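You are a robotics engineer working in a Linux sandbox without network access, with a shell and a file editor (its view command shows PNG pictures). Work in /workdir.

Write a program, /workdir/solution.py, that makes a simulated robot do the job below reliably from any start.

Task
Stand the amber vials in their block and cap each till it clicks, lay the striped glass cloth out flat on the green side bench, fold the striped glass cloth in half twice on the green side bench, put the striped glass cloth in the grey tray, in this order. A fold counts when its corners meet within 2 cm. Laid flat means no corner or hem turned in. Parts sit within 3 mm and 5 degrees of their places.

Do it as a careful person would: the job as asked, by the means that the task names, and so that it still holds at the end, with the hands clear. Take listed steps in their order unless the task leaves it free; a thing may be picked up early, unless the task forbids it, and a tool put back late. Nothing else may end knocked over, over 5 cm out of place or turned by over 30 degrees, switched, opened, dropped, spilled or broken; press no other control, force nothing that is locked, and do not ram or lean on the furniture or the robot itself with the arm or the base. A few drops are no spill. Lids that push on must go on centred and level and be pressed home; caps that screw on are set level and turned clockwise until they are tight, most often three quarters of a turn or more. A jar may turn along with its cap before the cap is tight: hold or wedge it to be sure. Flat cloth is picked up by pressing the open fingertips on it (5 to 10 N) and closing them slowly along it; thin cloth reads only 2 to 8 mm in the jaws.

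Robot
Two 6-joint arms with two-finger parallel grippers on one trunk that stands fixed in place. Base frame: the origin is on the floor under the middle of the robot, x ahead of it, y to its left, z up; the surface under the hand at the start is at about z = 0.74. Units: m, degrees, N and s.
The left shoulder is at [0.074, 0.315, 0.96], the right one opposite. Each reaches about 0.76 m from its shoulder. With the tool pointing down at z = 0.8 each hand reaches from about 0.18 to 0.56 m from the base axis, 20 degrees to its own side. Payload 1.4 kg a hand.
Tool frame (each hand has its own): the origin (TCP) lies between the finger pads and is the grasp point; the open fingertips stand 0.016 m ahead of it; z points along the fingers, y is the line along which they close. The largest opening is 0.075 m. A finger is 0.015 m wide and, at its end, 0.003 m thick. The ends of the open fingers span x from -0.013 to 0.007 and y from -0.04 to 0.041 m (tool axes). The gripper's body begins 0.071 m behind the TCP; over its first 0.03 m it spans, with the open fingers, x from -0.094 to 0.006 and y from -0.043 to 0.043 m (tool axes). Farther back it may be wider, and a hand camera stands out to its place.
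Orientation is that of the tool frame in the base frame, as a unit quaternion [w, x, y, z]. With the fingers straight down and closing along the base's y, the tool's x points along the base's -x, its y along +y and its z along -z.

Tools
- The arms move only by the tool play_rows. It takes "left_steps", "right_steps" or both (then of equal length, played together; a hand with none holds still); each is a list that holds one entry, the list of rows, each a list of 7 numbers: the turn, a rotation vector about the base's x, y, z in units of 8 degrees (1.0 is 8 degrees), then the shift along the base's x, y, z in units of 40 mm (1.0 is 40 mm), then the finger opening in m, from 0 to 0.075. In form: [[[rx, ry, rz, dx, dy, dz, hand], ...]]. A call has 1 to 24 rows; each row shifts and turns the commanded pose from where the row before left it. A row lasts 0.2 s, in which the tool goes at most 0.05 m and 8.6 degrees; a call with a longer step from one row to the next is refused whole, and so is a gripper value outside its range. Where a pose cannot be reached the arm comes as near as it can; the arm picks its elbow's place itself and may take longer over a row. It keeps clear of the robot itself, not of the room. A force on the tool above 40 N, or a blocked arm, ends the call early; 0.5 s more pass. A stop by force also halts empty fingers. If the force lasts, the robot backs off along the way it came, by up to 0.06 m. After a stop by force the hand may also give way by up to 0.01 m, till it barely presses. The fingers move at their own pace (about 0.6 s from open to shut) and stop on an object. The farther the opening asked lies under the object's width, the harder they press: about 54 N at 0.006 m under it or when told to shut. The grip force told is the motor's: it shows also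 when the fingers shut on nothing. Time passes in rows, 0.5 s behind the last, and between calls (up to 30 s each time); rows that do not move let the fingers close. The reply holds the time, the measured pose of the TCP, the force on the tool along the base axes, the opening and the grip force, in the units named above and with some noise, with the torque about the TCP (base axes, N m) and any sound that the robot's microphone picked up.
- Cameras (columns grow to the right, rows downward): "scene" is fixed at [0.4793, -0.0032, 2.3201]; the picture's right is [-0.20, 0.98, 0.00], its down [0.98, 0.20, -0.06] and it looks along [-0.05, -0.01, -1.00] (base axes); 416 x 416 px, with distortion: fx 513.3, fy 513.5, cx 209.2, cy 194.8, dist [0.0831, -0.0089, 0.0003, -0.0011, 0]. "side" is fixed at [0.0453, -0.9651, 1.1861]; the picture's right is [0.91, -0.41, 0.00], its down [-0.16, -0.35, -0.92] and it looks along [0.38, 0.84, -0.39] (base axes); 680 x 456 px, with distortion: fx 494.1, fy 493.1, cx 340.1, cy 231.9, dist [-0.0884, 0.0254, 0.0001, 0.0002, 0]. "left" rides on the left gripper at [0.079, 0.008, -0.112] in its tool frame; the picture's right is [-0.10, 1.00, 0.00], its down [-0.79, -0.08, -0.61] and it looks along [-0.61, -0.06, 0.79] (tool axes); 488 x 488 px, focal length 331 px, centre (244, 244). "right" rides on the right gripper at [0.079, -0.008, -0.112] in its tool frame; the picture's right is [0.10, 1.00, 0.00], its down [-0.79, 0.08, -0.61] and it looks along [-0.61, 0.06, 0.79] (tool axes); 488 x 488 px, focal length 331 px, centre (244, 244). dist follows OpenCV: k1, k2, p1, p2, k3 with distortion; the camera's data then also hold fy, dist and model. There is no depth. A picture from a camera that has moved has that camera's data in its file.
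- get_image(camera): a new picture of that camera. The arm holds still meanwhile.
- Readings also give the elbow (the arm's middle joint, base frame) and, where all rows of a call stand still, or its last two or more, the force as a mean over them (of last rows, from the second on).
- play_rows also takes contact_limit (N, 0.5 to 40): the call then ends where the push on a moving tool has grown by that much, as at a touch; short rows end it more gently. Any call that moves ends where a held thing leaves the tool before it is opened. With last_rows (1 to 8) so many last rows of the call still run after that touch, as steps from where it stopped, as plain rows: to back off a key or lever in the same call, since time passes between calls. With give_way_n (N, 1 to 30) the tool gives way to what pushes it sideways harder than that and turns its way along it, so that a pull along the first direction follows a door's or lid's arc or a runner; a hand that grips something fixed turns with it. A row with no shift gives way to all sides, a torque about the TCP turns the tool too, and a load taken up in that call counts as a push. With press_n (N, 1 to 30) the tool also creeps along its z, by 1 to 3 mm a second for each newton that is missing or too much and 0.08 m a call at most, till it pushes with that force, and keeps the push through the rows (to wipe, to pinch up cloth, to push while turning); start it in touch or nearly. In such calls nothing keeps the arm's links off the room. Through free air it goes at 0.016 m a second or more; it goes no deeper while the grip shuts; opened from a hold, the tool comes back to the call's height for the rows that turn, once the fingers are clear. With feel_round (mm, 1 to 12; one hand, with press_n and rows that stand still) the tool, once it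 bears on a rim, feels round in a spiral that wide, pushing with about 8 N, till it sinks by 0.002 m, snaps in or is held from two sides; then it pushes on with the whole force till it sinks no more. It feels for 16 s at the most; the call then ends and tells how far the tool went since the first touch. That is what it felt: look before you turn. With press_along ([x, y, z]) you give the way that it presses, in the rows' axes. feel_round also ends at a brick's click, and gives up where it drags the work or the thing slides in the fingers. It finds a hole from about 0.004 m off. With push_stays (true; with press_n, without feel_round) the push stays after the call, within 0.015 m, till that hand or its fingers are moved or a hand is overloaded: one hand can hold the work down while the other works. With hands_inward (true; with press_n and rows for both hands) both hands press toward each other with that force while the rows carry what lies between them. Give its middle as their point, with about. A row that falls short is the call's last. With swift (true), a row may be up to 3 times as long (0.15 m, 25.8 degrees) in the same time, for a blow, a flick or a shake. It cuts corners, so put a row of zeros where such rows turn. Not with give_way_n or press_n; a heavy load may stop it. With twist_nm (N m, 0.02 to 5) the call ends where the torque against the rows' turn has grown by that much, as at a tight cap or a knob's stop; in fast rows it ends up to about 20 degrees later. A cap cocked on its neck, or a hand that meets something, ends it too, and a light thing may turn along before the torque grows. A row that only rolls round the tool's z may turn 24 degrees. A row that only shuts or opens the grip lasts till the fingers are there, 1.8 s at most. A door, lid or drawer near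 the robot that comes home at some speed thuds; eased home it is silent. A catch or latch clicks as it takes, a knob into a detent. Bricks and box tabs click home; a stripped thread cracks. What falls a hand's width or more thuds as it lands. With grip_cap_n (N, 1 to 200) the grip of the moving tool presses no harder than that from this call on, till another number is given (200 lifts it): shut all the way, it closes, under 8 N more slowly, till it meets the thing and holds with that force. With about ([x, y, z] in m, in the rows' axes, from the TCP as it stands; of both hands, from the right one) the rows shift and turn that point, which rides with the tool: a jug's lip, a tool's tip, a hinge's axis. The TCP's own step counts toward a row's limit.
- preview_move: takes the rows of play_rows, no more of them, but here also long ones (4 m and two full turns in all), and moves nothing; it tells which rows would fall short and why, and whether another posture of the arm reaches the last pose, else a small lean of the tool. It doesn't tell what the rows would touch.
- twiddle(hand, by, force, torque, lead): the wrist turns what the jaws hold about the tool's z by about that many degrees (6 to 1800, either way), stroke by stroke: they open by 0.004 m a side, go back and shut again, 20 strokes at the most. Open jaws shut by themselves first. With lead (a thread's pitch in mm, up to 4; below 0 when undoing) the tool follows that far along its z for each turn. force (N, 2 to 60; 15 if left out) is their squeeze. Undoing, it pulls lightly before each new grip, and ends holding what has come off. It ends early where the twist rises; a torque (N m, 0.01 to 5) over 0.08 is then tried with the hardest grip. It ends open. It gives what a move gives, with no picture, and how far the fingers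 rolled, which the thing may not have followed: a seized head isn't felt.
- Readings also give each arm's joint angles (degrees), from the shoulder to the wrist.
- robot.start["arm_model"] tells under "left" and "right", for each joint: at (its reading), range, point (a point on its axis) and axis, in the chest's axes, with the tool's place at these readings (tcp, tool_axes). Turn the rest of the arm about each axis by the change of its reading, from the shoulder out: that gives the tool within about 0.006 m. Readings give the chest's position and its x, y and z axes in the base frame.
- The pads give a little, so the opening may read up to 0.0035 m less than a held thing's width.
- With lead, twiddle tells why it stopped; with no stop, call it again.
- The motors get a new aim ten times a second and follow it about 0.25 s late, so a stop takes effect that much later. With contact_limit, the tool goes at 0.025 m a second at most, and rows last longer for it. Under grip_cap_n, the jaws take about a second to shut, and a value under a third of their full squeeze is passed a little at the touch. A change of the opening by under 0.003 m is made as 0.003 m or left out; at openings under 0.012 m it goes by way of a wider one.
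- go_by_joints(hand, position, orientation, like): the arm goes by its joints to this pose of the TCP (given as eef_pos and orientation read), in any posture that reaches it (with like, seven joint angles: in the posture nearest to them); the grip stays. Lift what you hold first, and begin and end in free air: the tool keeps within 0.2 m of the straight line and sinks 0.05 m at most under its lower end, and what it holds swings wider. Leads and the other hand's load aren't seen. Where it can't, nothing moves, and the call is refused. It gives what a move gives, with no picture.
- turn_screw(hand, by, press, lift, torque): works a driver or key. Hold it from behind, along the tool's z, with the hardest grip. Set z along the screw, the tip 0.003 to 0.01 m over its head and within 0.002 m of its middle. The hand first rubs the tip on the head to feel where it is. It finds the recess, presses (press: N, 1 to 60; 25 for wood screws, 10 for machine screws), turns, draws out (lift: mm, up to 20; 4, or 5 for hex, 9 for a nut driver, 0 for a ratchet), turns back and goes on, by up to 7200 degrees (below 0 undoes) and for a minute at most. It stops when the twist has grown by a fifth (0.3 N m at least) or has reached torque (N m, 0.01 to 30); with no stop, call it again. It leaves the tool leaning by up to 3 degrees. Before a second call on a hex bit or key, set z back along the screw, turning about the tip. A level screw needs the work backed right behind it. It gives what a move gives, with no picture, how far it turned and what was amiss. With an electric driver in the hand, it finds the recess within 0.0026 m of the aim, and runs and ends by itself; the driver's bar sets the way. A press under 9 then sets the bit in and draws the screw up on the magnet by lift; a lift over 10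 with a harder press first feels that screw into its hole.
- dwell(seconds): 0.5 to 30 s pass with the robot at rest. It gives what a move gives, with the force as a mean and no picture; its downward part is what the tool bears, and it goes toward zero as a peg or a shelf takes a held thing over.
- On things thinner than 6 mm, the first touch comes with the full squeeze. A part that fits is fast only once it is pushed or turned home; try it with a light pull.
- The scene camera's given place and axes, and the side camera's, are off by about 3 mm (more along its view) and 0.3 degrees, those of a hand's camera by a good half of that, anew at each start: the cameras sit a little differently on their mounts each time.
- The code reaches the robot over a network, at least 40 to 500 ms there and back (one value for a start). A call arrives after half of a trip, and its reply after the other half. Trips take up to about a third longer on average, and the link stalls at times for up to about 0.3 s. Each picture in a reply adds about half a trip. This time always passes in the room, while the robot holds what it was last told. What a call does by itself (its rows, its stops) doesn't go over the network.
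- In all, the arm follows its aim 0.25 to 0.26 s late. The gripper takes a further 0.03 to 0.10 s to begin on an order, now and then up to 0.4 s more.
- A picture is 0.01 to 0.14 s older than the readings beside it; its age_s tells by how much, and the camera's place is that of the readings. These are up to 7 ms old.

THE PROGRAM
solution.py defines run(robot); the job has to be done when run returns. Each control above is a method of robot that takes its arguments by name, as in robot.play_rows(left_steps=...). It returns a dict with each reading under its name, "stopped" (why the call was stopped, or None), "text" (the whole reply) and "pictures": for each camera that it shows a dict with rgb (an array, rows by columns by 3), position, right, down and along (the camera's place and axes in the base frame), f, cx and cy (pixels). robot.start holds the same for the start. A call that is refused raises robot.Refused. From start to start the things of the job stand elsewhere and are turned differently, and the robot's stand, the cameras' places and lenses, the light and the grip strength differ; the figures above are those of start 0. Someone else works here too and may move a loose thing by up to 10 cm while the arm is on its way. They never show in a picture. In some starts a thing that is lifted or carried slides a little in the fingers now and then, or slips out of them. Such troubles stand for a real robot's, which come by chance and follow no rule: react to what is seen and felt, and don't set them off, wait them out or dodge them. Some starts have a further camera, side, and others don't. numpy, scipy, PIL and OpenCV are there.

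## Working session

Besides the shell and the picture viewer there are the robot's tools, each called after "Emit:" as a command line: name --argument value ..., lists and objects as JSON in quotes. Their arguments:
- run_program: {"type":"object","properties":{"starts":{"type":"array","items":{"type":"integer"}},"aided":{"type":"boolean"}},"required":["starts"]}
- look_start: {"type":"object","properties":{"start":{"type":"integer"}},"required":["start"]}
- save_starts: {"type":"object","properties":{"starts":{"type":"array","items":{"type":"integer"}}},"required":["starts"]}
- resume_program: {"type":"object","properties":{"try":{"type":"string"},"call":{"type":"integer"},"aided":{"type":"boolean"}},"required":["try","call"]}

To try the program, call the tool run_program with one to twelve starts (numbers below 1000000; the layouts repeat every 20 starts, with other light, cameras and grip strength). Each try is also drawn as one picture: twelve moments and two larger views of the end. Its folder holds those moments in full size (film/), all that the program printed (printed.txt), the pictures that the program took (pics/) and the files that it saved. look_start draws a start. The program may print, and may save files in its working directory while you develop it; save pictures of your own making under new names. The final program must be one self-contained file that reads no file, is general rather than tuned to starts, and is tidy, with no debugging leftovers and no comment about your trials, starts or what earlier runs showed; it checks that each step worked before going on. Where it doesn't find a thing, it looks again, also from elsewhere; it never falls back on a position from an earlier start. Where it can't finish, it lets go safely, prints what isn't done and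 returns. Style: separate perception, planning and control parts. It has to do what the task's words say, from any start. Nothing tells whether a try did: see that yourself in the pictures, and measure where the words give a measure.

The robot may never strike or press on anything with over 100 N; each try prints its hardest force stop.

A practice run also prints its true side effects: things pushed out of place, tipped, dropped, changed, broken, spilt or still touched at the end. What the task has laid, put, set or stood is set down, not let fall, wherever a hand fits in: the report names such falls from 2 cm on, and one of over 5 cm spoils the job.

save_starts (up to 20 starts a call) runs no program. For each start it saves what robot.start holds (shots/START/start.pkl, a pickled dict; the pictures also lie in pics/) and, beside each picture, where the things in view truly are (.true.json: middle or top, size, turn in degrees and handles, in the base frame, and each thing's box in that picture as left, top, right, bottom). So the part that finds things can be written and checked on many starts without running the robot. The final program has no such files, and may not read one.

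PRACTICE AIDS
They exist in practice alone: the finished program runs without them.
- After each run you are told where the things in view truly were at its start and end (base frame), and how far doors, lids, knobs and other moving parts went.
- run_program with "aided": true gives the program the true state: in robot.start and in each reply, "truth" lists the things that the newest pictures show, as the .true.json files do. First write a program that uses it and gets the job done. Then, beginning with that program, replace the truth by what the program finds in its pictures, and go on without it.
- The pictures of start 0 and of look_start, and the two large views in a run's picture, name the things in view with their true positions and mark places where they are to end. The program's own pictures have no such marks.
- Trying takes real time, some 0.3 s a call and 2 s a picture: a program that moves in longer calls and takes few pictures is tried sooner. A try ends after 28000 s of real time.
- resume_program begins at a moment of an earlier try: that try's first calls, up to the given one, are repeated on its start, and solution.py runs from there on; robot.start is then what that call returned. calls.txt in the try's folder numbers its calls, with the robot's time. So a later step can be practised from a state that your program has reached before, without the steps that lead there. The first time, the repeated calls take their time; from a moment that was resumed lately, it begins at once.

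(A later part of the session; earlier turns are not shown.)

```bash
cd /workdir; cat > dev/k0.py <<'E'
import pickle, numpy as np
from scipy.spatial.transform import Rotation as Rot
np.set_printoptions(precision=4, suppress=True, linewidth=150)
for i in [0,1,2]:
  s=pickle.load(open(f'shots/{i}/start.pkl','rb'))
  for h in ['left','right']:
    m=s['arm_model'][h]
    idx=[0,1,3,4,5,6]
    P=np.array(m['point'])[idx];A=np.array(m['axis'])[idx];q=np.radians(np.array(m['at'])[idx])
    tcp=np.array(m['tcp']);R=np.array(m['tool_axes']).T
    # move to zero
    for j in range(6):
        r=Rot.from_rotvec(-q[j]*A[j]/np.linalg.norm(A[j])).as_matrix()
        for k in range(j+1,6):
            P[k]=P[j]+r@(P[k]-P[j]);A[k]=r@A[k]
        tcp=P[j]+r@(tcp-P[j]);R=r@R
    print(i,h,s['chest position'],s[h+'_eef_pos'],m['tcp']);print(np.hstack([P,A]));print(tcp);print(R)
for i in range(20):
  s=pickle.load(open(f'shots/{i}/start.pkl','rb'))
  p=s['pictures']
  print(i,s['left_eef_pos'],s['right_eef_pos'],s['chest position'],p['side']['position'],p['side']['f'],p['side']['rgb'].shape,p['left']['f'],p['right']['f'],p['left']['rgb'].shape,p['scene'].get('model'),p['scene'].get('dist'),p['side'].get('model'))
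E
python3 dev/k0.py
cat > solution.py <<'E'
import time, os, sys
def run(robot):
    print(os.getcwd(), os.listdir('.'), sys.version, os.cpu_count())
    print([m for m in dir(robot) if not m.startswith('_')])
    print(robot.start.get('truth'))
    t=time.time()
    r=robot.play_rows(left_steps=[[[0,0,0,0,0,0.25,0.075]]*4])
    print(time.time()-t, r['text'], list(r['pictures']), list(r))
    t=time.time()
    r=robot.play_rows(left_steps=[[[0,0,0,0,0,0.05,0.075]]*24],right_steps=[[[0,0,0,0,-0.2,0.1,0.075]]*24])
    print(time.time()-t, r['text'], list(r['pictures']))
    for c in ['scene','left','right','side']:
        t=time.time()
        r=robot.get_image(camera=c)
        print(c,time.time()-t, r['text'], list(r['pictures']), list(r))
    t=time.time()
    r=robot.dwell(seconds=5)
    print(time.time()-t, r['text'])
    t=time.time()
    r=robot.preview_move(right_steps=[[[0,0,0,10,0,0,0.075]]])
    print(time.time()-t, r)
E
```

```text
0 left [-0.0, 0.0001, 0.9599] [0.213, 0.5146, 0.9683] [0.2127, 0.5147, 0.0083]
[[ 0.06    0.3    -0.0409  0.      0.     -1.    ]
 [ 0.08    0.3    -0.     -0.      1.      0.    ]
 [ 0.08    0.3     0.264  -0.      1.      0.    ]
 [ 0.02    0.3     0.509  -0.      1.     -0.    ]
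 [-0.0195  0.3     0.583  -1.      0.     -0.    ]
 [ 0.0201  0.2646  0.583   0.0001  1.     -0.0001]]
[0.064  0.1337 0.583 ]
[[ 1.     -0.0002 -0.0001]
 [-0.0001  0.0001 -1.    ]
 [ 0.0001  1.      0.0001]]
0 right [-0.0, 0.0001, 0.9599] [0.2715, -0.0233, 0.9705] [0.2715, -0.0233, 0.0106]
[[ 0.06   -0.3    -0.0409  0.      0.      1.    ]
 [ 0.08   -0.3    -0.      0.0001  1.      0.    ]
 [ 0.08   -0.3     0.264   0.0001  1.     -0.    ]
 [ 0.02   -0.3     0.5091  0.0001  1.      0.    ]
 [-0.0195 -0.3     0.5831  1.      0.      0.0002]
 [ 0.02   -0.2647  0.5831  0.0001  1.      0.0001]]
[ 0.0641 -0.1337  0.5831]
[[ 1.      0.0002  0.0001]
 [-0.      0.0001  1.    ]
 [ 0.0002 -1.      0.0001]]
1 left [-0.0, -0.0001, 0.96] [0.3076, 0.2461, 0.9691] [0.3076, 0.2462, 0.0091]
[[ 0.06    0.3    -0.0409  0.      0.     -1.    ]
 [ 0.08    0.3     0.     -0.      1.0001  0.    ]
 [ 0.0801  0.3     0.264  -0.      1.0001  0.    ]
 [ 0.0201  0.3     0.509  -0.      1.0001  0.    ]
 [-0.0194  0.3     0.583  -1.     -0.      0.0001]
 [ 0.0201  0.2647  0.5831 -0.      1.      0.0001]]
[0.0641 0.1337 0.583 ]
[[ 1.      0.0002  0.    ]
 [ 0.0001 -0.0001 -1.    ]
 [-0.0002  1.     -0.0001]]
1 right [-0.0, -0.0001, 0.96] [0.2695, -0.0432, 0.9704] [0.2694, -0.0432, 0.0105]
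[[ 0.06   -0.3    -0.0409  0.      0.      1.    ]
 [ 0.08   -0.3     0.     -0.      1.      0.    ]
 [ 0.0801 -0.3     0.264  -0.      1.     -0.    ]
 [ 0.02   -0.3     0.5089 -0.      1.     -0.    ]
 [-0.0195 -0.3     0.5829  1.     -0.0001 -0.0001]
 [ 0.0201 -0.2647  0.5829  0.0001  1.     -0.0001]]
[ 0.064  -0.1337  0.5829]
[[ 1.     -0.0001  0.0001]
 [-0.0001  0.      1.    ]
 [-0.0001 -1.     -0.0001]]
2 left [-0.0, 0.0001, 0.96] [0.3327, 0.3348, 0.9699] [0.3327, 0.3349, 0.0098]
[[ 0.06    0.3    -0.0409  0.      0.     -1.    ]
 [ 0.08    0.3    -0.     -0.0001  1.      0.    ]
 [ 0.08    0.2999  0.2639 -0.0001  1.      0.    ]
 [ 0.02    0.2999  0.509  -0.0001  1.      0.    ]
 [-0.0195  0.3     0.583  -1.     -0.0001 -0.0001]
 [ 0.02    0.2647  0.583  -0.0001  1.      0.    ]]
[0.064  0.1337 0.5829]
[[ 1.      0.      0.0001]
 [ 0.     -0.     -1.    ]
 [-0.      1.     -0.    ]]
2 right [-0.0, 0.0001, 0.96] [0.2728, 0.0006, 0.9715] [0.2727, 0.0008, 0.0115]
[[ 0.06   -0.3    -0.0409  0.      0.      1.    ]
 [ 0.08   -0.2999  0.      0.      1.      0.    ]
 [ 0.08   -0.3     0.264   0.      1.      0.    ]
 [ 0.0199 -0.3     0.509   0.      1.     -0.    ]
 [-0.0197 -0.3     0.583   1.     -0.0001  0.0001]
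 [ 0.0199 -0.2647  0.5831  0.0001  1.      0.0001]]
[ 0.064  -0.1337  0.583 ]
[[ 1.      0.0001  0.0001]
 [-0.0001  0.0001  1.    ]
 [ 0.0002 -1.      0.0001]]
0 [0.213, 0.5146, 0.9683] [0.2715, -0.0233, 0.9705] [-0.0, 0.0001, 0.9599] [ 0.0453 -0.9651  1.1861] 494.1 (456, 680, 3) 331.4 331.4 (488, 488, 3) radial [ 0.0831 -0.0089  0.0003 -0.0011  0.    ] radial
1 [0.3076, 0.2461, 0.9691] [0.2695, -0.0432, 0.9704] [-0.0, -0.0001, 0.96] [0.6686 1.6859 1.6119] 569.4 (456, 680, 3) 331.4 331.4 (488, 488, 3) radial [ 0.0831 -0.0089  0.0003 -0.0011  0.    ] radial
2 [0.3327, 0.3348, 0.9699] [0.2728, 0.0006, 0.9715] [-0.0, 0.0001, 0.96] [0.2396 1.3754 1.172 ] 569.4 (456, 680, 3) 331.4 331.4 (488, 488, 3) radial [ 0.0831 -0.0089  0.0003 -0.0011  0.    ] radial
3 [0.2791, 0.4342, 0.9641] [0.2882, -0.1668, 0.994] [0.0001, -0.0002, 0.96] [-0.0914 -1.0447  1.1643] 489.7 (456, 680, 3) 331.4 331.4 (488, 488, 3) radial [ 0.0831 -0.0089  0.0003 -0.0011  0.    ] radial
4 [0.2222, 0.5093, 0.9685] [0.2708, -0.0485, 0.9961] [0.0, 0.0001, 0.96] [ 0.151  -1.037   1.1602] 462.8 (456, 680, 3) 331.4 331.4 (488, 488, 3) radial [ 0.0831 -0.0089  0.0003 -0.0011  0.    ] radial
5 [0.2617, 0.4623, 1.0215] [0.3158, -0.11, 0.9706] [0.0001, -0.0002, 0.9598] [ 0.5183 -0.9665  1.2409] 502.2 (456, 680, 3) 331.4 331.4 (488, 488, 3) radial [ 0.0831 -0.0089  0.0003 -0.0011  0.    ] radial
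6 [0.3017, 0.1402, 0.991] [0.2668, -0.0673, 0.9699] [0.0001, -0.0001, 0.9599] [0.6031 0.9113 1.0748] 525.4 (456, 680, 3) 331.4 331.4 (488, 488, 3) radial [ 0.0831 -0.0089  0.0003 -0.0011  0.    ] radial
7 [0.2681, 0.4533, 0.9682] [0.2921, -0.1633, 1.0241] [0.0001, 0.0001, 0.96] [ 0.598  -1.0685  1.2822] 479.6 (456, 680, 3) 331.4 331.4 (488, 488, 3) radial [ 0.0831 -0.0089  0.0003 -0.0011  0.    ] radial
8 [0.1609, 0.5461, 0.9943] [0.2737, 0.0305, 0.9709] [-0.0, 0.0001, 0.9602] [0.4423 1.2013 1.2367] 461.3 (456, 680, 3) 331.4 331.4 (488, 488, 3) radial [ 0.0831 -0.0089  0.0003 -0.0011  0.    ] radial
9 [0.2655, 0.4618, 0.9676] [0.2951, -0.1549, 1.0038] [0.0, -0.0001, 0.9599] [-0.2799  0.697   1.2202] 510.4 (456, 680, 3) 331.4 331.4 (488, 488, 3) radial [ 0.0831 -0.0089  0.0003 -0.0011  0.    ] radial
10 [0.1564, 0.5371, 1.009] [0.2724, 0.0166, 0.9716] [0.0001, -0.0, 0.9602] [0.5048 1.2708 1.1322] 537.8 (456, 680, 3) 331.4 331.4 (488, 488, 3) radial [ 0.0831 -0.0089  0.0003 -0.0011  0.    ] radial
11 [0.2564, 0.4706, 1.0005] [0.3207, -0.091, 0.9708] [0.0001, -0.0002, 0.9599] [ 0.6334 -1.081   1.2102] 534.1 (456, 680, 3) 331.4 331.4 (488, 488, 3) radial [ 0.0831 -0.0089  0.0003 -0.0011  0.    ] radial
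12 [0.2782, 0.1863, 1.0025] [0.2676, -0.0725, 1.0027] [0.0, -0.0001, 0.96] [0.4221 0.9152 1.1077] 492.7 (456, 680, 3) 331.4 331.4 (488, 488, 3) radial [ 0.0831 -0.0089  0.0003 -0.0011  0.    ] radial
13 [0.29, 0.4137, 0.9664] [0.3387, -0.2015, 0.9701] [-0.0002, 0.0001, 0.96] [0.5048 0.8589 1.1672] 498.9 (456, 680, 3) 331.4 331.4 (488, 488, 3) radial [ 0.0831 -0.0089  0.0003 -0.0011  0.    ] radial
14 [0.3093, 0.2377, 0.9696] [0.2723, -0.0409, 0.9696] [-0.0001, -0.0001, 0.9601] [0.6423 0.9205 1.325 ] 446.6 (456, 680, 3) 331.4 331.4 (488, 488, 3) radial [ 0.0831 -0.0089  0.0003 -0.0011  0.    ] radial
15 [0.3363, 0.2561, 0.9692] [0.2694, -0.0374, 0.9711] [-0.0002, -0.0001, 0.96] [-0.0077  0.959   1.244 ] 498.2 (456, 680, 3) 331.4 331.4 (488, 488, 3) radial [ 0.0831 -0.0089  0.0003 -0.0011  0.    ] radial
16 [0.2355, 0.3129, 1.011] [0.2722, -0.0077, 0.9699] [-0.0, -0.0001, 0.9599] [ 0.1721 -0.7694  1.1535] 479.5 (456, 680, 3) 331.4 331.4 (488, 488, 3) radial [ 0.0831 -0.0089  0.0003 -0.0011  0.    ] radial
17 [0.2695, 0.3231, 0.969] [0.2739, -0.0193, 0.9706] [0.0001, -0.0002, 0.9601] [ 0.6323 -0.815   1.2754] 473.4 (456, 680, 3) 331.4 331.4 (488, 488, 3) radial [ 0.0831 -0.0089  0.0003 -0.0011  0.    ] radial
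18 [0.2059, 0.5198, 0.9692] [0.2708, -0.031, 0.9709] [0.0001, -0.0001, 0.9599] [ 0.4278 -0.8794  1.1243] 480.4 (456, 680, 3) 331.4 331.4 (488, 488, 3) radial [ 0.0831 -0.0089  0.0003 -0.0011  0.    ] radial
19 [0.3058, 0.2523, 0.9694] [0.2689, -0.0534, 0.9974] [-0.0, 0.0, 0.9599] [0.6533 0.9968 1.3391] 442.3 (456, 680, 3) 331.4 331.4 (488, 488, 3) radial [ 0.0831 -0.0089  0.0003 -0.0011  0.    ] radial
```

Emit:
run_program --starts '[0]' --aided true

```text
start 0: the program ran to its end; ended at 11 s after 8 calls; force stops 0; side effects: none; picture: runs/002_start0/film.png
truly, at the start (base frame, m): amber vial middle [0.515, 0.42, 0.766], turned 52.0 degrees; amber vial middle [0.289, 0.198, 0.766], turned 8.0 degrees; amber vial middle [0.665, 0.475, 0.766], turned -99.0 degrees; amber vial middle [0.597, 0.507, 0.766], turned 42.0 degrees; white snap cap middle [0.367, 0.4, 0.746], turned 42.0 degrees; white snap cap middle [0.497, 0.167, 0.746], turned -69.0 degrees; white snap cap middle [0.316, 0.267, 0.746], turned 51.0 degrees; white snap cap middle [0.392, 0.197, 0.746], turned -103.0 degrees; striped glass cloth middle [0.489, -0.044, 0.763], its own corners [[0.587, -0.025, 0.741], [0.57, -0.131, 0.741], [0.483, -0.042, 0.785], [0.416, 0.075, 0.742]], 23% lying open; grey tray top [0.472, -0.409, 0.744], turned -94.0 degrees; long vial block middle [0.442, 0.38, 0.751], turned -90.0 degrees
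truly, at the end (base frame, m): amber vial middle [0.515, 0.42, 0.766], turned 52.0 degrees; amber vial middle [0.289, 0.198, 0.766], turned 8.0 degrees; amber vial middle [0.665, 0.475, 0.766], turned -99.0 degrees; amber vial middle [0.597, 0.507, 0.766], turned 42.0 degrees; white snap cap middle [0.367, 0.4, 0.746], turned 42.0 degrees; white snap cap middle [0.497, 0.167, 0.746], turned -69.0 degrees; white snap cap middle [0.316, 0.267, 0.746], turned 51.0 degrees; white snap cap middle [0.392, 0.197, 0.746], turned -103.0 degrees; striped glass cloth middle [0.489, -0.044, 0.763], its own corners [[0.587, -0.025, 0.741], [0.57, -0.131, 0.741], [0.483, -0.042, 0.785], [0.416, 0.075, 0.742]], 23% lying open; grey tray top [0.472, -0.409, 0.744], turned -94.0 degrees; long vial block middle [0.442, 0.38, 0.751], turned -90.0 degrees; grey tray middle [0.472, -0.409, 0.755], turned -94.0 degrees
pening: 0.0749
right_gripper_force: 0.0
right_joint angles: [30.2, 6.7, 0.0, 85.8, 87.2, 89.8, 30.1]
right_elbow: [0.1039, -0.274, 1.2222]
chest position: [-0.0, 0.0001, 0.9599]
chest axes: [[1.0, 0.0, 0.0], [0.0, 1.0, 0.0], [0.0, 0.0, 1.0]]
0.4140894412994385 {'stopped': None, 'text': 'right hand would fall short: row 1 (row 1: joint 4 at its end (1 is at the shoulder); short by 0.375 m and 0.0 degrees; no clear posture reaches the last pose from here)', 'right hand would fall short': 'row 1 (row 1: joint 4 at its end (1 is at the shoulder); short by 0.375 m and 0.0 degrees; no clear posture reaches the last pose from here)', 'truth': [{'name': 'amber vial', 'centre': [0.515, 0.42, 0.766], 'size': [0.025, 0.025, 0.052], 'yaw': 52.0, 'tilt': 0, 'foot_top_z': [0.74, 0.792]}, {'name': 'amber vial', 'centre': [0.289, 0.198, 0.766], 'size': [0.025, 0.025, 0.052], 'yaw': 8.0, 'tilt':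 0, 'foot_top_z': [0.74, 0.792]}, {'name': 'amber vial', 'centre': [0.665, 0.475, 0.766], 'size': [0.025, 0.025, 0.052], 'yaw': -99.0, 'tilt': 0, 'foot_top_z': [0.74, 0.792]}, {'name': 'amber vial', 'centre': [0.597, 0.507, 0.766], 'size': [0.025, 0.025, 0.052], 'yaw': 42.0, 'tilt': 0, 'foot_top_z': [0.74, 0.792]}, {'name': 'white snap cap', 'centre': [0.367, 0.4, 0.746], 'size': [0.028, 0.028, 0.013], 'yaw': 42.0, 'tilt': 0, 'foot_top_z': [0.74, 0.753]}, {'name': 'white snap cap', 'centre': [0.497, 0.167, 0.746], 'size': [0.028, 0.028, 0.013], 'yaw': -69.0, 'tilt': 0, 'foot_top_z': [0.74, 0.753]}, {'name': 'white snap cap', 'centre': [0.316, 0.267, 0.746], 'size': [0.028, 0.028, 0.013], 'yaw': 51.0, 'tilt': 0, 'foot_top_z': [0.74, 0.753]}, {'name': 'white snap cap', 'centre': [0.392, 0.197, 0.746], 'size': [0.028, 0.028, 0.013], 'yaw': -103.0, 'tilt': 0, 'foot_top_z': [0.74, 0.753]}, {'name': 'striped glass cloth', 'centre': [0.489, -0.044, 0.763], 'corners': [[0.357, 0.047, 0.747], [0.336, -0.043, 0.759], [0.57, -0.131, 0.741], [0.559, 0.039, 0.744]], 'top_z': 0.82, 'own_corners': [[0.587, -0.025, 0.741], [0.57, -0.131, 0.741], [0.483, -0.042, 0.785], [0.416, 0.075, 0.742]], 'lies_open': 0.23}, {'name': 'grey tray', 'top': [0.472, -0.409, 0.744], 'size': [0.238, 0.308], 'yaw': -94.0}, {'name': 'long vial block', 'centre': [0.442, 0.38, 0.751], 'size': [0.172, 0.052, 0.022], 'yaw': -90.0, 'tilt': 0, 'foot_top_z': [0.74, 0.762]}, {'name': 'grey tray', 'centre': [0.472, -0.409, 0.755], 'size': [0.25, 0.32, 0.03], 'yaw': -94.0, 'tilt': 0, 'foot_top_z': [0.74, 0.77]}], 'pictures': {}}
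```

```bash
cd /workdir; ls -R runs/002_start0 | head -50; cut -c1-250 runs/002_start0/printed.txt | grep -v -E '^(left_|right_|chest)' | head -40; sed -n 4,24p runs/002_start0/printed.txt | cut -c1-500; cat runs/002_start0/calls.txt | cut -c1-200
```

```text
runs/002_start0:
calls.txt
film
film.png
pics
printed.txt
solution.py

runs/002_start0/film:
00_0s.png
01_0s.png
02_5s.png
03_5s.png
04_5s.png
05_5s.png
06_5s.png
07_11s.png
08_11s.png
09_11s.png
10_11s.png
11_11s.png

runs/002_start0/pics:
000_left.json
000_left.png
000_right.json
000_right.png
000_scene.json
000_scene.png
000_side.json
000_side.png
004_scene.json
004_scene.png
005_left.json
005_left.png
006_right.json
006_right.png
007_side.json
007_side.png
/workdir/runs/002_start0 ['.link', 'solution.py', 'printed.txt', 'pics'] 3.13.15 (main, Aug  5 2026, 12:25:43) [GCC 15.3.0] 2
['Refused', 'start']
[{'name': 'amber vial', 'centre': [0.515, 0.42, 0.766], 'size': [0.025, 0.025, 0.052], 'yaw': 52.0, 'tilt': 0, 'foot_top_z': [0.74, 0.792]}, {'name': 'amber vial', 'centre': [0.289, 0.198, 0.766], 'size': [0.025, 0.025, 0.052], 'yaw': 8.0, 'tilt': 0,
1.0670788288116455 t: 1.4
left joints allow a turn about the tool's z of: [70.0, -180.0]
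3.341794967651367 t: 5.2
left hand out of reach, approached as far as the arm can: row 16 (row 16: joint 4 at its end (1 is at the shoulder); short by 0.004 m and 0.0 degrees)
left joints allow a turn about the tool's z of: [70.0, -180.0]
right joints allow a turn about the tool's z of: [90.0, -160.0]
scene 0.7342190742492676 taken ['scene'] ['stopped', 'text', 'taken', 'truth', 'pictures']
left 0.4462156295776367 taken ['left'] ['stopped', 'text', 'taken', 'truth', 'pictures']
right 0.45433545112609863 taken ['right'] ['stopped', 'text', 'taken', 'truth', 'pictures']
side 0.777747392654419 taken ['side'] ['stopped', 'text', 'taken', 'truth', 'pictures']
3.658151626586914 t: 11.1
0.4140894412994385 {'stopped': None, 'text': 'right hand would fall short: row 1 (row 1: joint 4 at its end (1 is at the shoulder); short by 0.375 m and 0.0 degrees; no clear posture reaches the last pose from here)', 'right hand would fall short': '
1.0670788288116455 t: 1.4
left_eef_pos: [0.2126, 0.5146, 1.0059]
left_orientation: [-0.004, -0.003, 1.0, 0.01]
left_force: [-0.3, -0.6, -0.6]
left_ft_torque: [0.04, -0.03, 0.03]
left_opening: 0.0749
left_gripper_force: 0.1
left_joint angles: [-46.8, 3.9, 0.0, 94.7, 80.9, 91.2, -46.6]
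left_elbow: [0.0859, 0.328, 1.223]
right_eef_pos: [0.2716, -0.0233, 0.9705]
right_orientation: [0.0, -0.002, 1.0, 0.006]
right_force: [0.7, 0.6, -1.2]
right_ft_torque: [-0.02, 0.01, 0.0]
right_opening: 0.0749
right_gripper_force: 0.1
right_joint angles: [47.1, 22.8, 0.0, 79.2, 77.4, 89.5, 46.9]
right_elbow: [0.143, -0.2099, 1.2029]
left joints allow a turn about the tool's z of: [70.0, -180.0]
chest position: [-0.0, 0.0001, 0.9599]
chest axes: [[1.0, 0.0, 0.0], [0.0, 1.0, 0.0], [0.0, 0.0, 1.0]] [] ['stopped', 'text', 't', 'left_eef_pos', 'left_orientation', 'left_force', 'left_ft_torque', 'left_opening', 'left_gripper_force', 'left_joint angles', 'left_elbow', 'right_eef_pos', 'right_orientation', 'right_force', 'right_ft_torque', 'right_opening', 'right_gripper_force', 'right_joint angles', 'right_elbow', "left joints allow a turn about the tool's z of", 'chest position', 'chest axes', 'truth', 'pictures']
3.341794967651367 t: 5.2
1 1.4 s play_rows
2 5.2 s play_rows
3 5.2 s get_image
4 5.3 s get_image
5 5.4 s get_image
6 5.5 s get_image
7 11.1 s dwell
8 11.2 s preview_move
```

```bash
cd /workdir; cat > dev/x_core.py <<'E'
import pickle, time
import numpy as np
from scipy.spatial.transform import Rotation as Rot
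np.set_printoptions(precision=4, suppress=True, linewidth=160)

def rot(v): return Rot.from_rotvec(v).as_matrix()
def rotvec(R): return Rot.from_matrix(R).as_rotvec()
def quatR(q): return Rot.from_quat([q[1],q[2],q[3],q[0]]).as_matrix()
DOWN=np.diag([-1.,1.,-1.])
def toolR(heading, tilt=0., roll=0.):
    return rot([0,0,np.radians(heading)])@rot([np.radians(roll),0,0])@rot([0,-np.radians(tilt),0])@DOWN
BASE={'left':np.array([0.06,0.3]),'right':np.array([0.06,-0.3])}
def radial(h,p): d=np.array(p[:2])-BASE[h]; return np.degrees(np.arctan2(d[1],d[0]))

class Log:
    def __init__(s,robot): s.r=robot; s.log=[('start',{},robot.start)]; s.last=robot.start; s.Refused=robot.Refused; s.start=robot.start
    def __getattr__(s,n):
        def f(**k):
            t=time.time()
            r=getattr(s.r,n)(**k); r['real']=time.time()-t; s.log.append((n,k,r))
            if 'left_eef_pos' in r: s.last=r
            return r
        return f
    def save(s): pickle.dump(s.log,open('log.pkl','wb'))
    def pose(s,h): return np.array(s.last[h+'_eef_pos']),quatR(s.last[h+'_orientation'])
def rows(p0,R0,p1,R1,g,n):
    d=(np.array(p1)-p0)/n/0.04; w=np.degrees(rotvec(R1@R0.T))/n/8
    return [[*map(float,w),*map(float,d),float(g)] for _ in range(n)]
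E
cat dev/x_core.py > solution.py; cat >> solution.py <<'E'
def run(robot):
    R=Log(robot)
    h='left'
    cp,cR=R.pose(h)
    def go(p,Rm,g=0.075,n=None,**k):
        nonlocal cp,cR
        p=np.array(p,float)
        if n is None: n=int(max(np.linalg.norm(p-cp)/0.03,np.degrees(np.linalg.norm(rotvec(Rm@cR.T)))/6,1))+1
        r=R.play_rows(**{h+'_steps':[rows(cp,cR,p,Rm,g,n)]},**k)
        cp,cR=p,Rm
        mp,mR=R.pose(h)
        print('t',r['t'],'cmd',p,'err',(mp-p)*1000,np.degrees(rotvec(mR@Rm.T)).round(2),'F',r[h+'_force'],r['stopped'],[l for l in r['text'].split('\n') if 'reach' in l or 'sound' in l])
    B=[t for t in robot.start['truth'] if 'block' in t['name']][0]['centre']
    b=np.array(B)
    go(b+[-0.1,0,0.17],toolR(radial(h,b)))
    for i in range(4): go(cp,cR)
    for i in range(6): go(cp+[0.001,0,0],cR)
    for i in range(6): go(cp+[0,0.001,0],cR)
    for i in range(6): go(cp+[0,0,0.001],cR)
    for i in range(6): go(cp+[0,0,-0.001],cR)
    rng=np.random.default_rng(0)
    for i in range(24):
        hd=radial(h,b)+rng.uniform(-70,70); tl=rng.uniform(-20,25); ro=rng.uniform(-10,10)
        Rm=toolR(hd,tl,ro)
        d=rng.uniform(0.10,0.2)
        look=Rm@np.array([-0.5,0,0.86])
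        p=b-look*d
        p[2]=max(p[2],0.85)
        go(p,Rm)
        R.get_image(camera=h)
    R.save()
E
```

```text
(no output)
```

Emit:
run_program --starts '[0,6,10]' --aided true

```text
start 0: the program ran to its end; ended at 85 s after 77 calls; force stops 0; side effects: none; picture: runs/003_start0/film.png
truly, at the start (base frame, m): amber vial middle [0.515, 0.42, 0.766], turned 52.0 degrees; amber vial middle [0.289, 0.198, 0.766], turned 8.0 degrees; amber vial middle [0.665, 0.475, 0.766], turned -99.0 degrees; amber vial middle [0.597, 0.507, 0.766], turned 42.0 degrees; white snap cap middle [0.367, 0.4, 0.746], turned 42.0 degrees; white snap cap middle [0.497, 0.167, 0.746], turned -69.0 degrees; white snap cap middle [0.316, 0.267, 0.746], turned 51.0 degrees; white snap cap middle [0.392, 0.197, 0.746], turned -103.0 degrees; striped glass cloth middle [0.489, -0.044, 0.763], its own corners [[0.587, -0.025, 0.741], [0.57, -0.131, 0.741], [0.483, -0.042, 0.785], [0.416, 0.075, 0.742]], 23% lying open; grey tray top [0.472, -0.409, 0.744], turned -94.0 degrees; long vial block middle [0.442, 0.38, 0.751], turned -90.0 degrees
truly, at the end (base frame, m): amber vial middle [0.515, 0.42, 0.766], turned 52.0 degrees; amber vial middle [0.289, 0.198, 0.766], turned 8.0 degrees; amber vial middle [0.665, 0.475, 0.766], turned -99.0 degrees; amber vial middle [0.597, 0.507, 0.766], turned 42.0 degrees; white snap cap middle [0.367, 0.4, 0.746], turned 42.0 degrees; white snap cap middle [0.497, 0.167, 0.746], turned -69.0 degrees; white snap cap middle [0.316, 0.267, 0.746], turned 51.0 degrees; white snap cap middle [0.392, 0.197, 0.746], turned -103.0 degrees; striped glass cloth middle [0.489, -0.044, 0.763], its own corners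 [[0.587, -0.025, 0.741], [0.57, -0.131, 0.741], [0.483, -0.042, 0.785], [0.416, 0.075, 0.742]], 23% lying open; green side bench top [0.542, 0.01, 0.74], turned -90.0 degrees; grey tray top [0.472, -0.409, 0.744], turned -94.0 degrees; long vial block middle [0.442, 0.38, 0.751], turned -90.0 degrees
 [ 1.0267 -1.0192 -3.0201] [-0.51  0.44 -0.31] F [0.3, 0.0, -0.7] None []
t 34.7 cmd [0.369  0.3493 0.85  ] err [-0.9282 -0.1181 -2.5   ] [0.35 0.56 0.08] F [0.6, -0.8, -1.1] None []
t 37.6 cmd [0.4389 0.3548 0.8652] err [0.3817 0.9122 2.3389] [ 0.68 -0.98 -0.66] F [1.1, 0.2, -0.6] None []
t 39.3 cmd [0.3979 0.3125 0.8673] err [-0.1287  0.2483 -1.8963] [-0.84  0.52 -0.12] F [2.3, -0.3, 0.7] None []
t 43.9 cmd [0.4083 0.4106 0.9084] err [-0.4465 -0.0244 -4.4158] [-0.78  0.7   0.72] F [-0.1, -0.2, 0.4] None []
t 47.4 cmd [0.376  0.3107 0.9233] err [ 1.4167  4.1736 -2.7556] [ 0.26  0.67 -0.18] F [2.1, 0.7, 0.5] None []
t 48.8 cmd [0.3769 0.3207 0.8575] err [-0.6417 -0.8515 -1.6686] [-0.1   1.06 -0.44] F [2.8, 0.3, 0.0] None []
t 52.1 cmd [0.3731 0.4352 0.85  ] err [-0.298 -0.016  2.3  ] [ 0.66 -0.27  0.11] F [-1.3, 0.4, -0.2] None []
t 54.5 cmd [0.342  0.3494 0.85  ] err [ 0.3145  1.1011 -1.    ] [-0.4   0.73 -0.14] F [0.6, 0.0, -0.3] None []
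t 56.2 cmd [0.3919 0.3556 0.8719] err [-0.6412  0.6537  1.9078] [ 0.86 -0.34 -0.5 ] F [-1.7, 0.3, -1.1] None []
t 58.1 cmd [0.3187 0.397  0.8538] err [-0.3633  0.0524 -0.1143] [0.1  0.66 0.15] F [2.0, 0.4, -0.4] None []
t 60.3 cmd [0.3732 0.4403 0.85  ] err [-2.363  1.443  1.8  ] [ 0.39 -0.17  0.46] F [-1.4, 0.0, 0.2] None []
t 65.0 cmd [0.4253 0.3598 0.8624] err [-0.4329  1.5617  2.9019] [ 0.52 -0.65 -0.66] F [-1.6, -0.6, 0.5] None []
t 68.0 cmd [0.3664 0.3804 0.85  ] err [-1.9006  3.2997 -1.3   ] [0.05 0.9  0.72] F [1.1, 0.2, 0.3] None []
t 69.7 cmd [0.3911 0.4025 0.898 ] err [-2.326   0.4808  3.1643] [-0.09 -0.88  0.78] F [-2.2, -0.3, 0.2] None []
t 71.4 cmd [0.3262 0.43   0.8973] err [-1.0542  1.3547 -0.9908] [0.16 1.01 0.27] F [1.4, 1.0, -0.2] None []
t 73.0 cmd [0.392  0.3778 0.9361] err [-3.5863  2.0185  1.6414] [-0.47 -1.01 -0.09] F [-2.0, -0.4, -0.9] None []
t 75.2 cmd [0.3288 0.3731 0.85  ] err [-0.7852  0.6837 -0.2   ] [ 0.22  0.59 -0.04] F [1.0, -0.5, 0.0] None []
t 76.9 cmd [0.3439 0.3116 0.85  ] err [-1.7015  1.0485  0.9   ] [-0.57 -0.55 -0.16] F [-0.1, 0.2, 0.6] None []
t 78.7 cmd [0.3791 0.308  0.9007] err [-1.5565  0.5715  1.6774] [ 0.32 -0.74 -0.47] F [-1.3, -0.5, -0.8] None []
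t 81.2 cmd [0.3103 0.37   0.8907] err [-0.1478  1.0369  1.2315] [0.14 0.87 0.31] F [1.1, 0.7, -0.3] None []
t 83.5 cmd [0.3287 0.4536 0.8926] err [-1.4783  0.1579  0.768 ] [ 0.4  -0.01  0.48] F [-0.8, -1.0, -0.1] None []
t 84.7 cmd [0.3423 0.4902 0.8768] err [-1.4107 -0.054   1.857 ] [0.73 0.01 0.22] F [-1.5, -1.1, -0.3] None []

start 6: the program ran to its end; ended at 88 s after 77 calls; force stops 0; side effects: none; picture: runs/003_start6/film.png
truly, at the start (base frame, m): amber vial middle [0.404, 0.37, 0.766], turned 63.0 degrees; amber vial middle [0.602, 0.161, 0.766], turned -163.0 degrees; amber vial middle [0.351, 0.264, 0.766], turned -37.0 degrees; amber vial middle [0.685, 0.243, 0.766], turned 32.0 degrees; white snap cap middle [0.484, 0.112, 0.746], turned 130.0 degrees; white snap cap middle [0.652, 0.122, 0.746], turned -30.0 degrees; white snap cap middle [0.602, 0.332, 0.746], turned 6.0 degrees; white snap cap middle [0.401, 0.43, 0.746], turned -67.0 degrees; striped glass cloth middle [0.552, -0.146, 0.759], its own corners [[0.655, -0.107, 0.741], [0.653, -0.216, 0.741], [0.506, -0.116, 0.757], [0.436, -0.028, 0.742]], 26% lying open; green side bench top [0.592, -0.09, 0.74], turned -90.0 degrees; grey tray top [0.511, -0.412, 0.744], turned -64.0 degrees; long vial block middle [0.492, 0.28, 0.751], turned -90.0 degrees
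truly, at the end (base frame, m): amber vial middle [0.404, 0.37, 0.766], turned 63.0 degrees; amber vial middle [0.602, 0.161, 0.766], turned -163.0 degrees; amber vial middle [0.351, 0.264, 0.766], turned -37.0 degrees; amber vial middle [0.685, 0.243, 0.766], turned 32.0 degrees; white snap cap middle [0.484, 0.112, 0.746], turned 130.0 degrees; white snap cap middle [0.652, 0.122, 0.746], turned -30.0 degrees; white snap cap middle [0.602, 0.332, 0.746], turned 6.0 degrees; white snap cap middle [0.401, 0.43, 0.746], turned -67.0 degrees; striped glass cloth middle [0.552, -0.146, 0.759], its own corners [[0.655, -0.107, 0.741], [0.653, -0.216, 0.741], [0.506, -0.116, 0.757], [0.436, -0.028, 0.742]], 26% lying open; green side bench top [0.592, -0.09, 0.74], turned -90.0 degrees; grey tray top [0.511, -0.412, 0.744], turned -64.0 degrees; long vial block middle [0.492, 0.28, 0.751], turned -90.0 degrees
 the arm can: row 11 (row 11: joint 4 at its end (1 is at the shoulder); short by 0.007 m and 6.0 degrees)']
t 41.2 cmd [0.4324 0.2256 0.8673] err [-7.3398  1.2842 -5.0963] [ 2.78 -1.72 -3.92] F [2.2, 0.1, 0.0] None []
t 46.0 cmd [0.4671 0.3181 0.9084] err [-8.7721  0.0341 -8.5158] [-4.28  0.42 -3.57] F [-1.4, 0.4, 0.2] None []
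t 49.6 cmd [0.4108 0.2294 0.9233] err [-5.06    3.2678 -4.8556] [ 1.07 -2.78 -5.02] F [0.3, -0.7, 0.5] None []
t 50.9 cmd [0.4142 0.2388 0.8575] err [-8.8695 -0.5024 -3.9686] [ 1.7  -2.19 -4.74] F [1.7, -0.1, -0.8] None []
t 54.3 cmd [0.4391 0.3507 0.85  ] err [-7.0916  1.6106  1.3   ] [-2.19 -3.64 -3.77] F [0.6, -1.2, 0.1] None []
t 56.8 cmd [0.3875 0.2754 0.85  ] err [-8.511   1.0233 -3.5   ] [ 0.81 -2.51 -4.84] F [2.0, 0.1, -0.3] None []
t 58.6 cmd [0.4374 0.2689 0.8719] err [-7.5421  1.6644  1.2078] [ 0.73 -4.72 -4.79] F [-2.9, -0.1, -0.3] None []
t 60.7 cmd [0.3768 0.3273 0.8538] err [-8.5428 -0.1432 -3.0143] [ 0.13 -3.62 -3.12] F [1.4, -0.7, 0.0] None []
t 63.0 cmd [0.4404 0.3556 0.85  ] err [-7.3149  0.0459  0.9   ] [-2.06 -3.17 -4.15] F [-1.7, -1.3, 0.3] None []
t 67.8 cmd [0.4708 0.2646 0.8624] err [-6.1213  3.2542  1.3019] [ 3.2  -4.97 -3.82] F [-1.5, 0.2, 0.3] None []
t 70.8 cmd [0.4189 0.2993 0.85  ] err [-9.8017  0.7109 -4.1   ] [ 0.37 -3.33 -3.09] F [2.3, 0.4, 0.1] None []
t 72.6 cmd [0.4484 0.3145 0.898 ] err [-7.4721 -0.6237  0.9643] [-2.55 -4.92 -2.71] F [-3.3, 0.3, -0.5] None []
t 74.3 cmd [0.3923 0.3574 0.8973] err [-7.9459  0.4801 -3.2908] [-1.4  -2.99 -3.37] F [2.5, 1.4, 0.2] None []
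t 76.1 cmd [0.443  0.2904 0.9361] err [-10.72     2.2435   0.1414] [-3.65 -4.41 -4.  ] F [-2.5, 0.8, 0.5] None ['left hand out of reach, approached as far as the arm can: row 5 (row 5: joint 4 at its end (1 is at the shoulder); short by 0.003 m and 1.0 degrees)']
t 78.3 cmd [0.3807 0.3016 0.85  ] err [-9.8599  2.8588 -3.2   ] [ 1.28 -4.35 -4.27] F [1.7, -0.7, -0.4] None []
t 80.0 cmd [0.3799 0.2383 0.85  ] err [-10.4035   1.2477  -1.8   ] [ 1.82 -4.09 -4.94] F [-1.1, 0.0, 0.6] None []
t 82.0 cmd [0.4131 0.2261 0.9007] err [-10.3611   2.9483  -0.1226] [ 3.04 -4.97 -4.76] F [-1.7, -0.3, -0.5] None []
t 84.6 cmd [0.362  0.3032 0.8907] err [-11.6197   3.8021  -2.6685] [ 0.13 -3.87 -4.25] F [0.9, 0.3, 0.7] None []
t 86.9 cmd [0.4007 0.3796 0.8926] err [-10.8896   2.8638  -0.932 ] [-2.74 -3.33 -4.8 ] F [1.0, 1.0, 0.0] None []
t 88.3 cmd [0.423  0.4116 0.8768] err [-11.9178   3.4199  -1.043 ] [-2.9  -2.54 -4.43] F [0.4, -0.2, 0.3] None []

start 10: the program ran to its end; ended at 126 s after 77 calls; force stops 0; side effects: none; picture: runs/003_start10/film.png
truly, at the start (base frame, m): amber vial middle [0.547, 0.601, 0.766], turned 95.0 degrees; amber vial middle [0.438, 0.768, 0.766], turned -45.0 degrees; amber vial middle [0.282, 0.803, 0.766], turned 100.0 degrees; amber vial middle [0.566, 0.736, 0.766], turned -168.0 degrees; white snap cap middle [0.317, 0.576, 0.746], turned -165.0 degrees; white snap cap middle [0.291, 0.678, 0.746], turned -72.0 degrees; white snap cap middle [0.506, 0.534, 0.746], turned -97.0 degrees; white snap cap middle [0.394, 0.395, 0.746], turned -45.0 degrees; striped glass cloth middle [0.405, 0.214, 0.762], its own corners [[0.516, 0.213, 0.741], [0.479, 0.123, 0.741], [0.381, 0.224, 0.754], [0.354, 0.362, 0.743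]], 25% lying open; green side bench top [0.492, 0.26, 0.74], turned -90.0 degrees; grey tray top [0.52, -0.15, 0.744], turned -116.0 degrees; long vial block middle [0.392, 0.63, 0.751], turned -90.0 degrees; grey tray middle [0.52, -0.15, 0.755], turned -116.0 degrees
truly, at the end (base frame, m): amber vial middle [0.547, 0.601, 0.766], turned 95.0 degrees; amber vial middle [0.438, 0.768, 0.766], turned -45.0 degrees; amber vial middle [0.282, 0.803, 0.766], turned 100.0 degrees; amber vial middle [0.566, 0.736, 0.766], turned -168.0 degrees; white snap cap middle [0.317, 0.576, 0.746], turned -165.0 degrees; white snap cap middle [0.291, 0.678, 0.746], turned -72.0 degrees; white snap cap middle [0.506, 0.534, 0.746], turned -97.0 degrees; white snap cap middle [0.394, 0.395, 0.746], turned -45.0 degrees; striped glass cloth middle [0.405, 0.214, 0.762], its own corners [[0.516, 0.213, 0.741], [0.479, 0.123, 0.741], [0.381, 0.224, 0.754], [0.354, 0.362, 0.743]], 25% lying open; green side bench top [0.492, 0.26, 0.74], turned -90.0 degrees; grey tray top [0.52, -0.15, 0.744], turned -116.0 degrees; long vial block middle [0.392, 0.63, 0.751], turned -90.0 degrees; grey tray middle [0.52, -0.15, 0.755], turned -116.0 degrees
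ne ['left hand out of reach, approached as far as the arm can: row 9 (row 9: joint 4 at its end (1 is at the shoulder); short by 0.006 m and 4.0 degrees)']
t 57.7 cmd [0.3918 0.5493 0.8673] err [-14.6264 -13.0463  -9.3963] [ 10.03   2.25 -10.51] F [1.2, 1.9, 1.0] None []
t 63.6 cmd [0.3471 0.6374 0.9084] err [-10.9967 -15.4558  -3.3158] [ -6.34  -9.07 -10.77] F [-2.3, -2.1, -1.5] None []
t 68.2 cmd [0.3744 0.5359 0.9233] err [-11.4607 -10.4474  -7.9556] [  6.71  -4.85 -13.01] F [0.6, 1.5, 0.3] None []
t 70.5 cmd [0.3698 0.5448 0.8575] err [-12.0592 -12.6933  -7.4686] [  8.9   -1.15 -12.4 ] F [1.2, 0.7, 0.3] None []
t 74.9 cmd [0.3041 0.6388 0.85  ] err [-12.5413 -10.5833  -2.1   ] [  1.67 -10.92 -10.66] F [-0.5, -2.0, 0.9] None []
t 78.5 cmd [0.3248 0.5499 0.85  ] err [-13.6856 -11.0654  -6.8   ] [  8.08  -3.71 -12.05] F [2.0, 1.3, -1.3] None []
t 81.4 cmd [0.3633 0.5823 0.8719] err [-13.0801 -10.9119  -1.3922] [  8.35  -7.02 -11.97] F [-1.1, -2.6, 0.2] None []
t 84.6 cmd [0.2793 0.5771 0.8538] err [-12.0752 -13.7259  -5.3143] [ 8.22 -7.71 -8.69] F [0.8, 1.2, -0.3] None []
t 87.9 cmd [0.3015 0.643  0.85  ] err [-12.8504 -12.9465  -2.1   ] [  1.44 -10.03 -11.15] F [0.3, -1.5, 0.3] None []
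t 93.6 cmd [0.389  0.604  0.8624] err [-11.8021 -11.2134  -0.5981] [ 12.5   -2.37 -10.11] F [-1.7, -1.5, 0.1] None []
t 97.7 cmd [0.3284 0.5892 0.85  ] err [-12.6781 -15.3627  -6.8   ] [ 8.71 -6.77 -8.82] F [1.5, -0.4, 0.0] None []
t 100.4 cmd [0.3371 0.6212 0.898 ] err [-10.7684 -15.9794  -0.5357] [  4.73 -12.32  -8.28] F [-1.7, -2.2, 0.0] None []
t 103.2 cmd [0.2676 0.6089 0.8973] err [-10.3865 -14.8801  -4.9908] [ 4.37 -9.73 -8.83] F [0.6, 1.8, -0.1] None []
t 106.0 cmd [0.3513 0.6009 0.9361] err [-11.7626 -13.5008   0.3414] [  1.95 -11.32 -10.93] F [-2.9, -2.9, -1.3] None []
t 109.2 cmd [0.3008 0.5626 0.85  ] err [-12.5977 -13.6677  -4.5   ] [  9.54  -5.27 -10.27] F [0.4, 0.7, 0.6] None []
t 111.9 cmd [0.347  0.5192 0.85  ] err [-14.405 -14.567  -0.6  ] [  9.99  -1.11 -11.48] F [-1.1, 0.3, -1.7] None []
t 114.9 cmd [0.3784 0.5354 0.9007] err [-12.5075 -14.2585  -0.2226] [ 11.55  -1.31 -11.48] F [-1.5, 0.0, -0.2] None []
t 118.7 cmd [0.2871 0.5499 0.8907] err [-13.1519 -16.6818  -5.6685] [  6.94  -6.3  -10.66] F [1.0, 1.2, 0.1] None []
t 122.2 cmd [0.2569 0.63   0.8926] err [-12.2521 -17.045   -1.232 ] [  1.56  -9.28 -11.71] F [-0.1, -1.4, -0.5] None []
t 124.7 cmd [0.2484 0.6681 0.8768] err [-12.9002 -14.8914  -1.943 ] [  0.49  -9.19 -11.65] F [0.6, -1.7, 0.4] None []
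```

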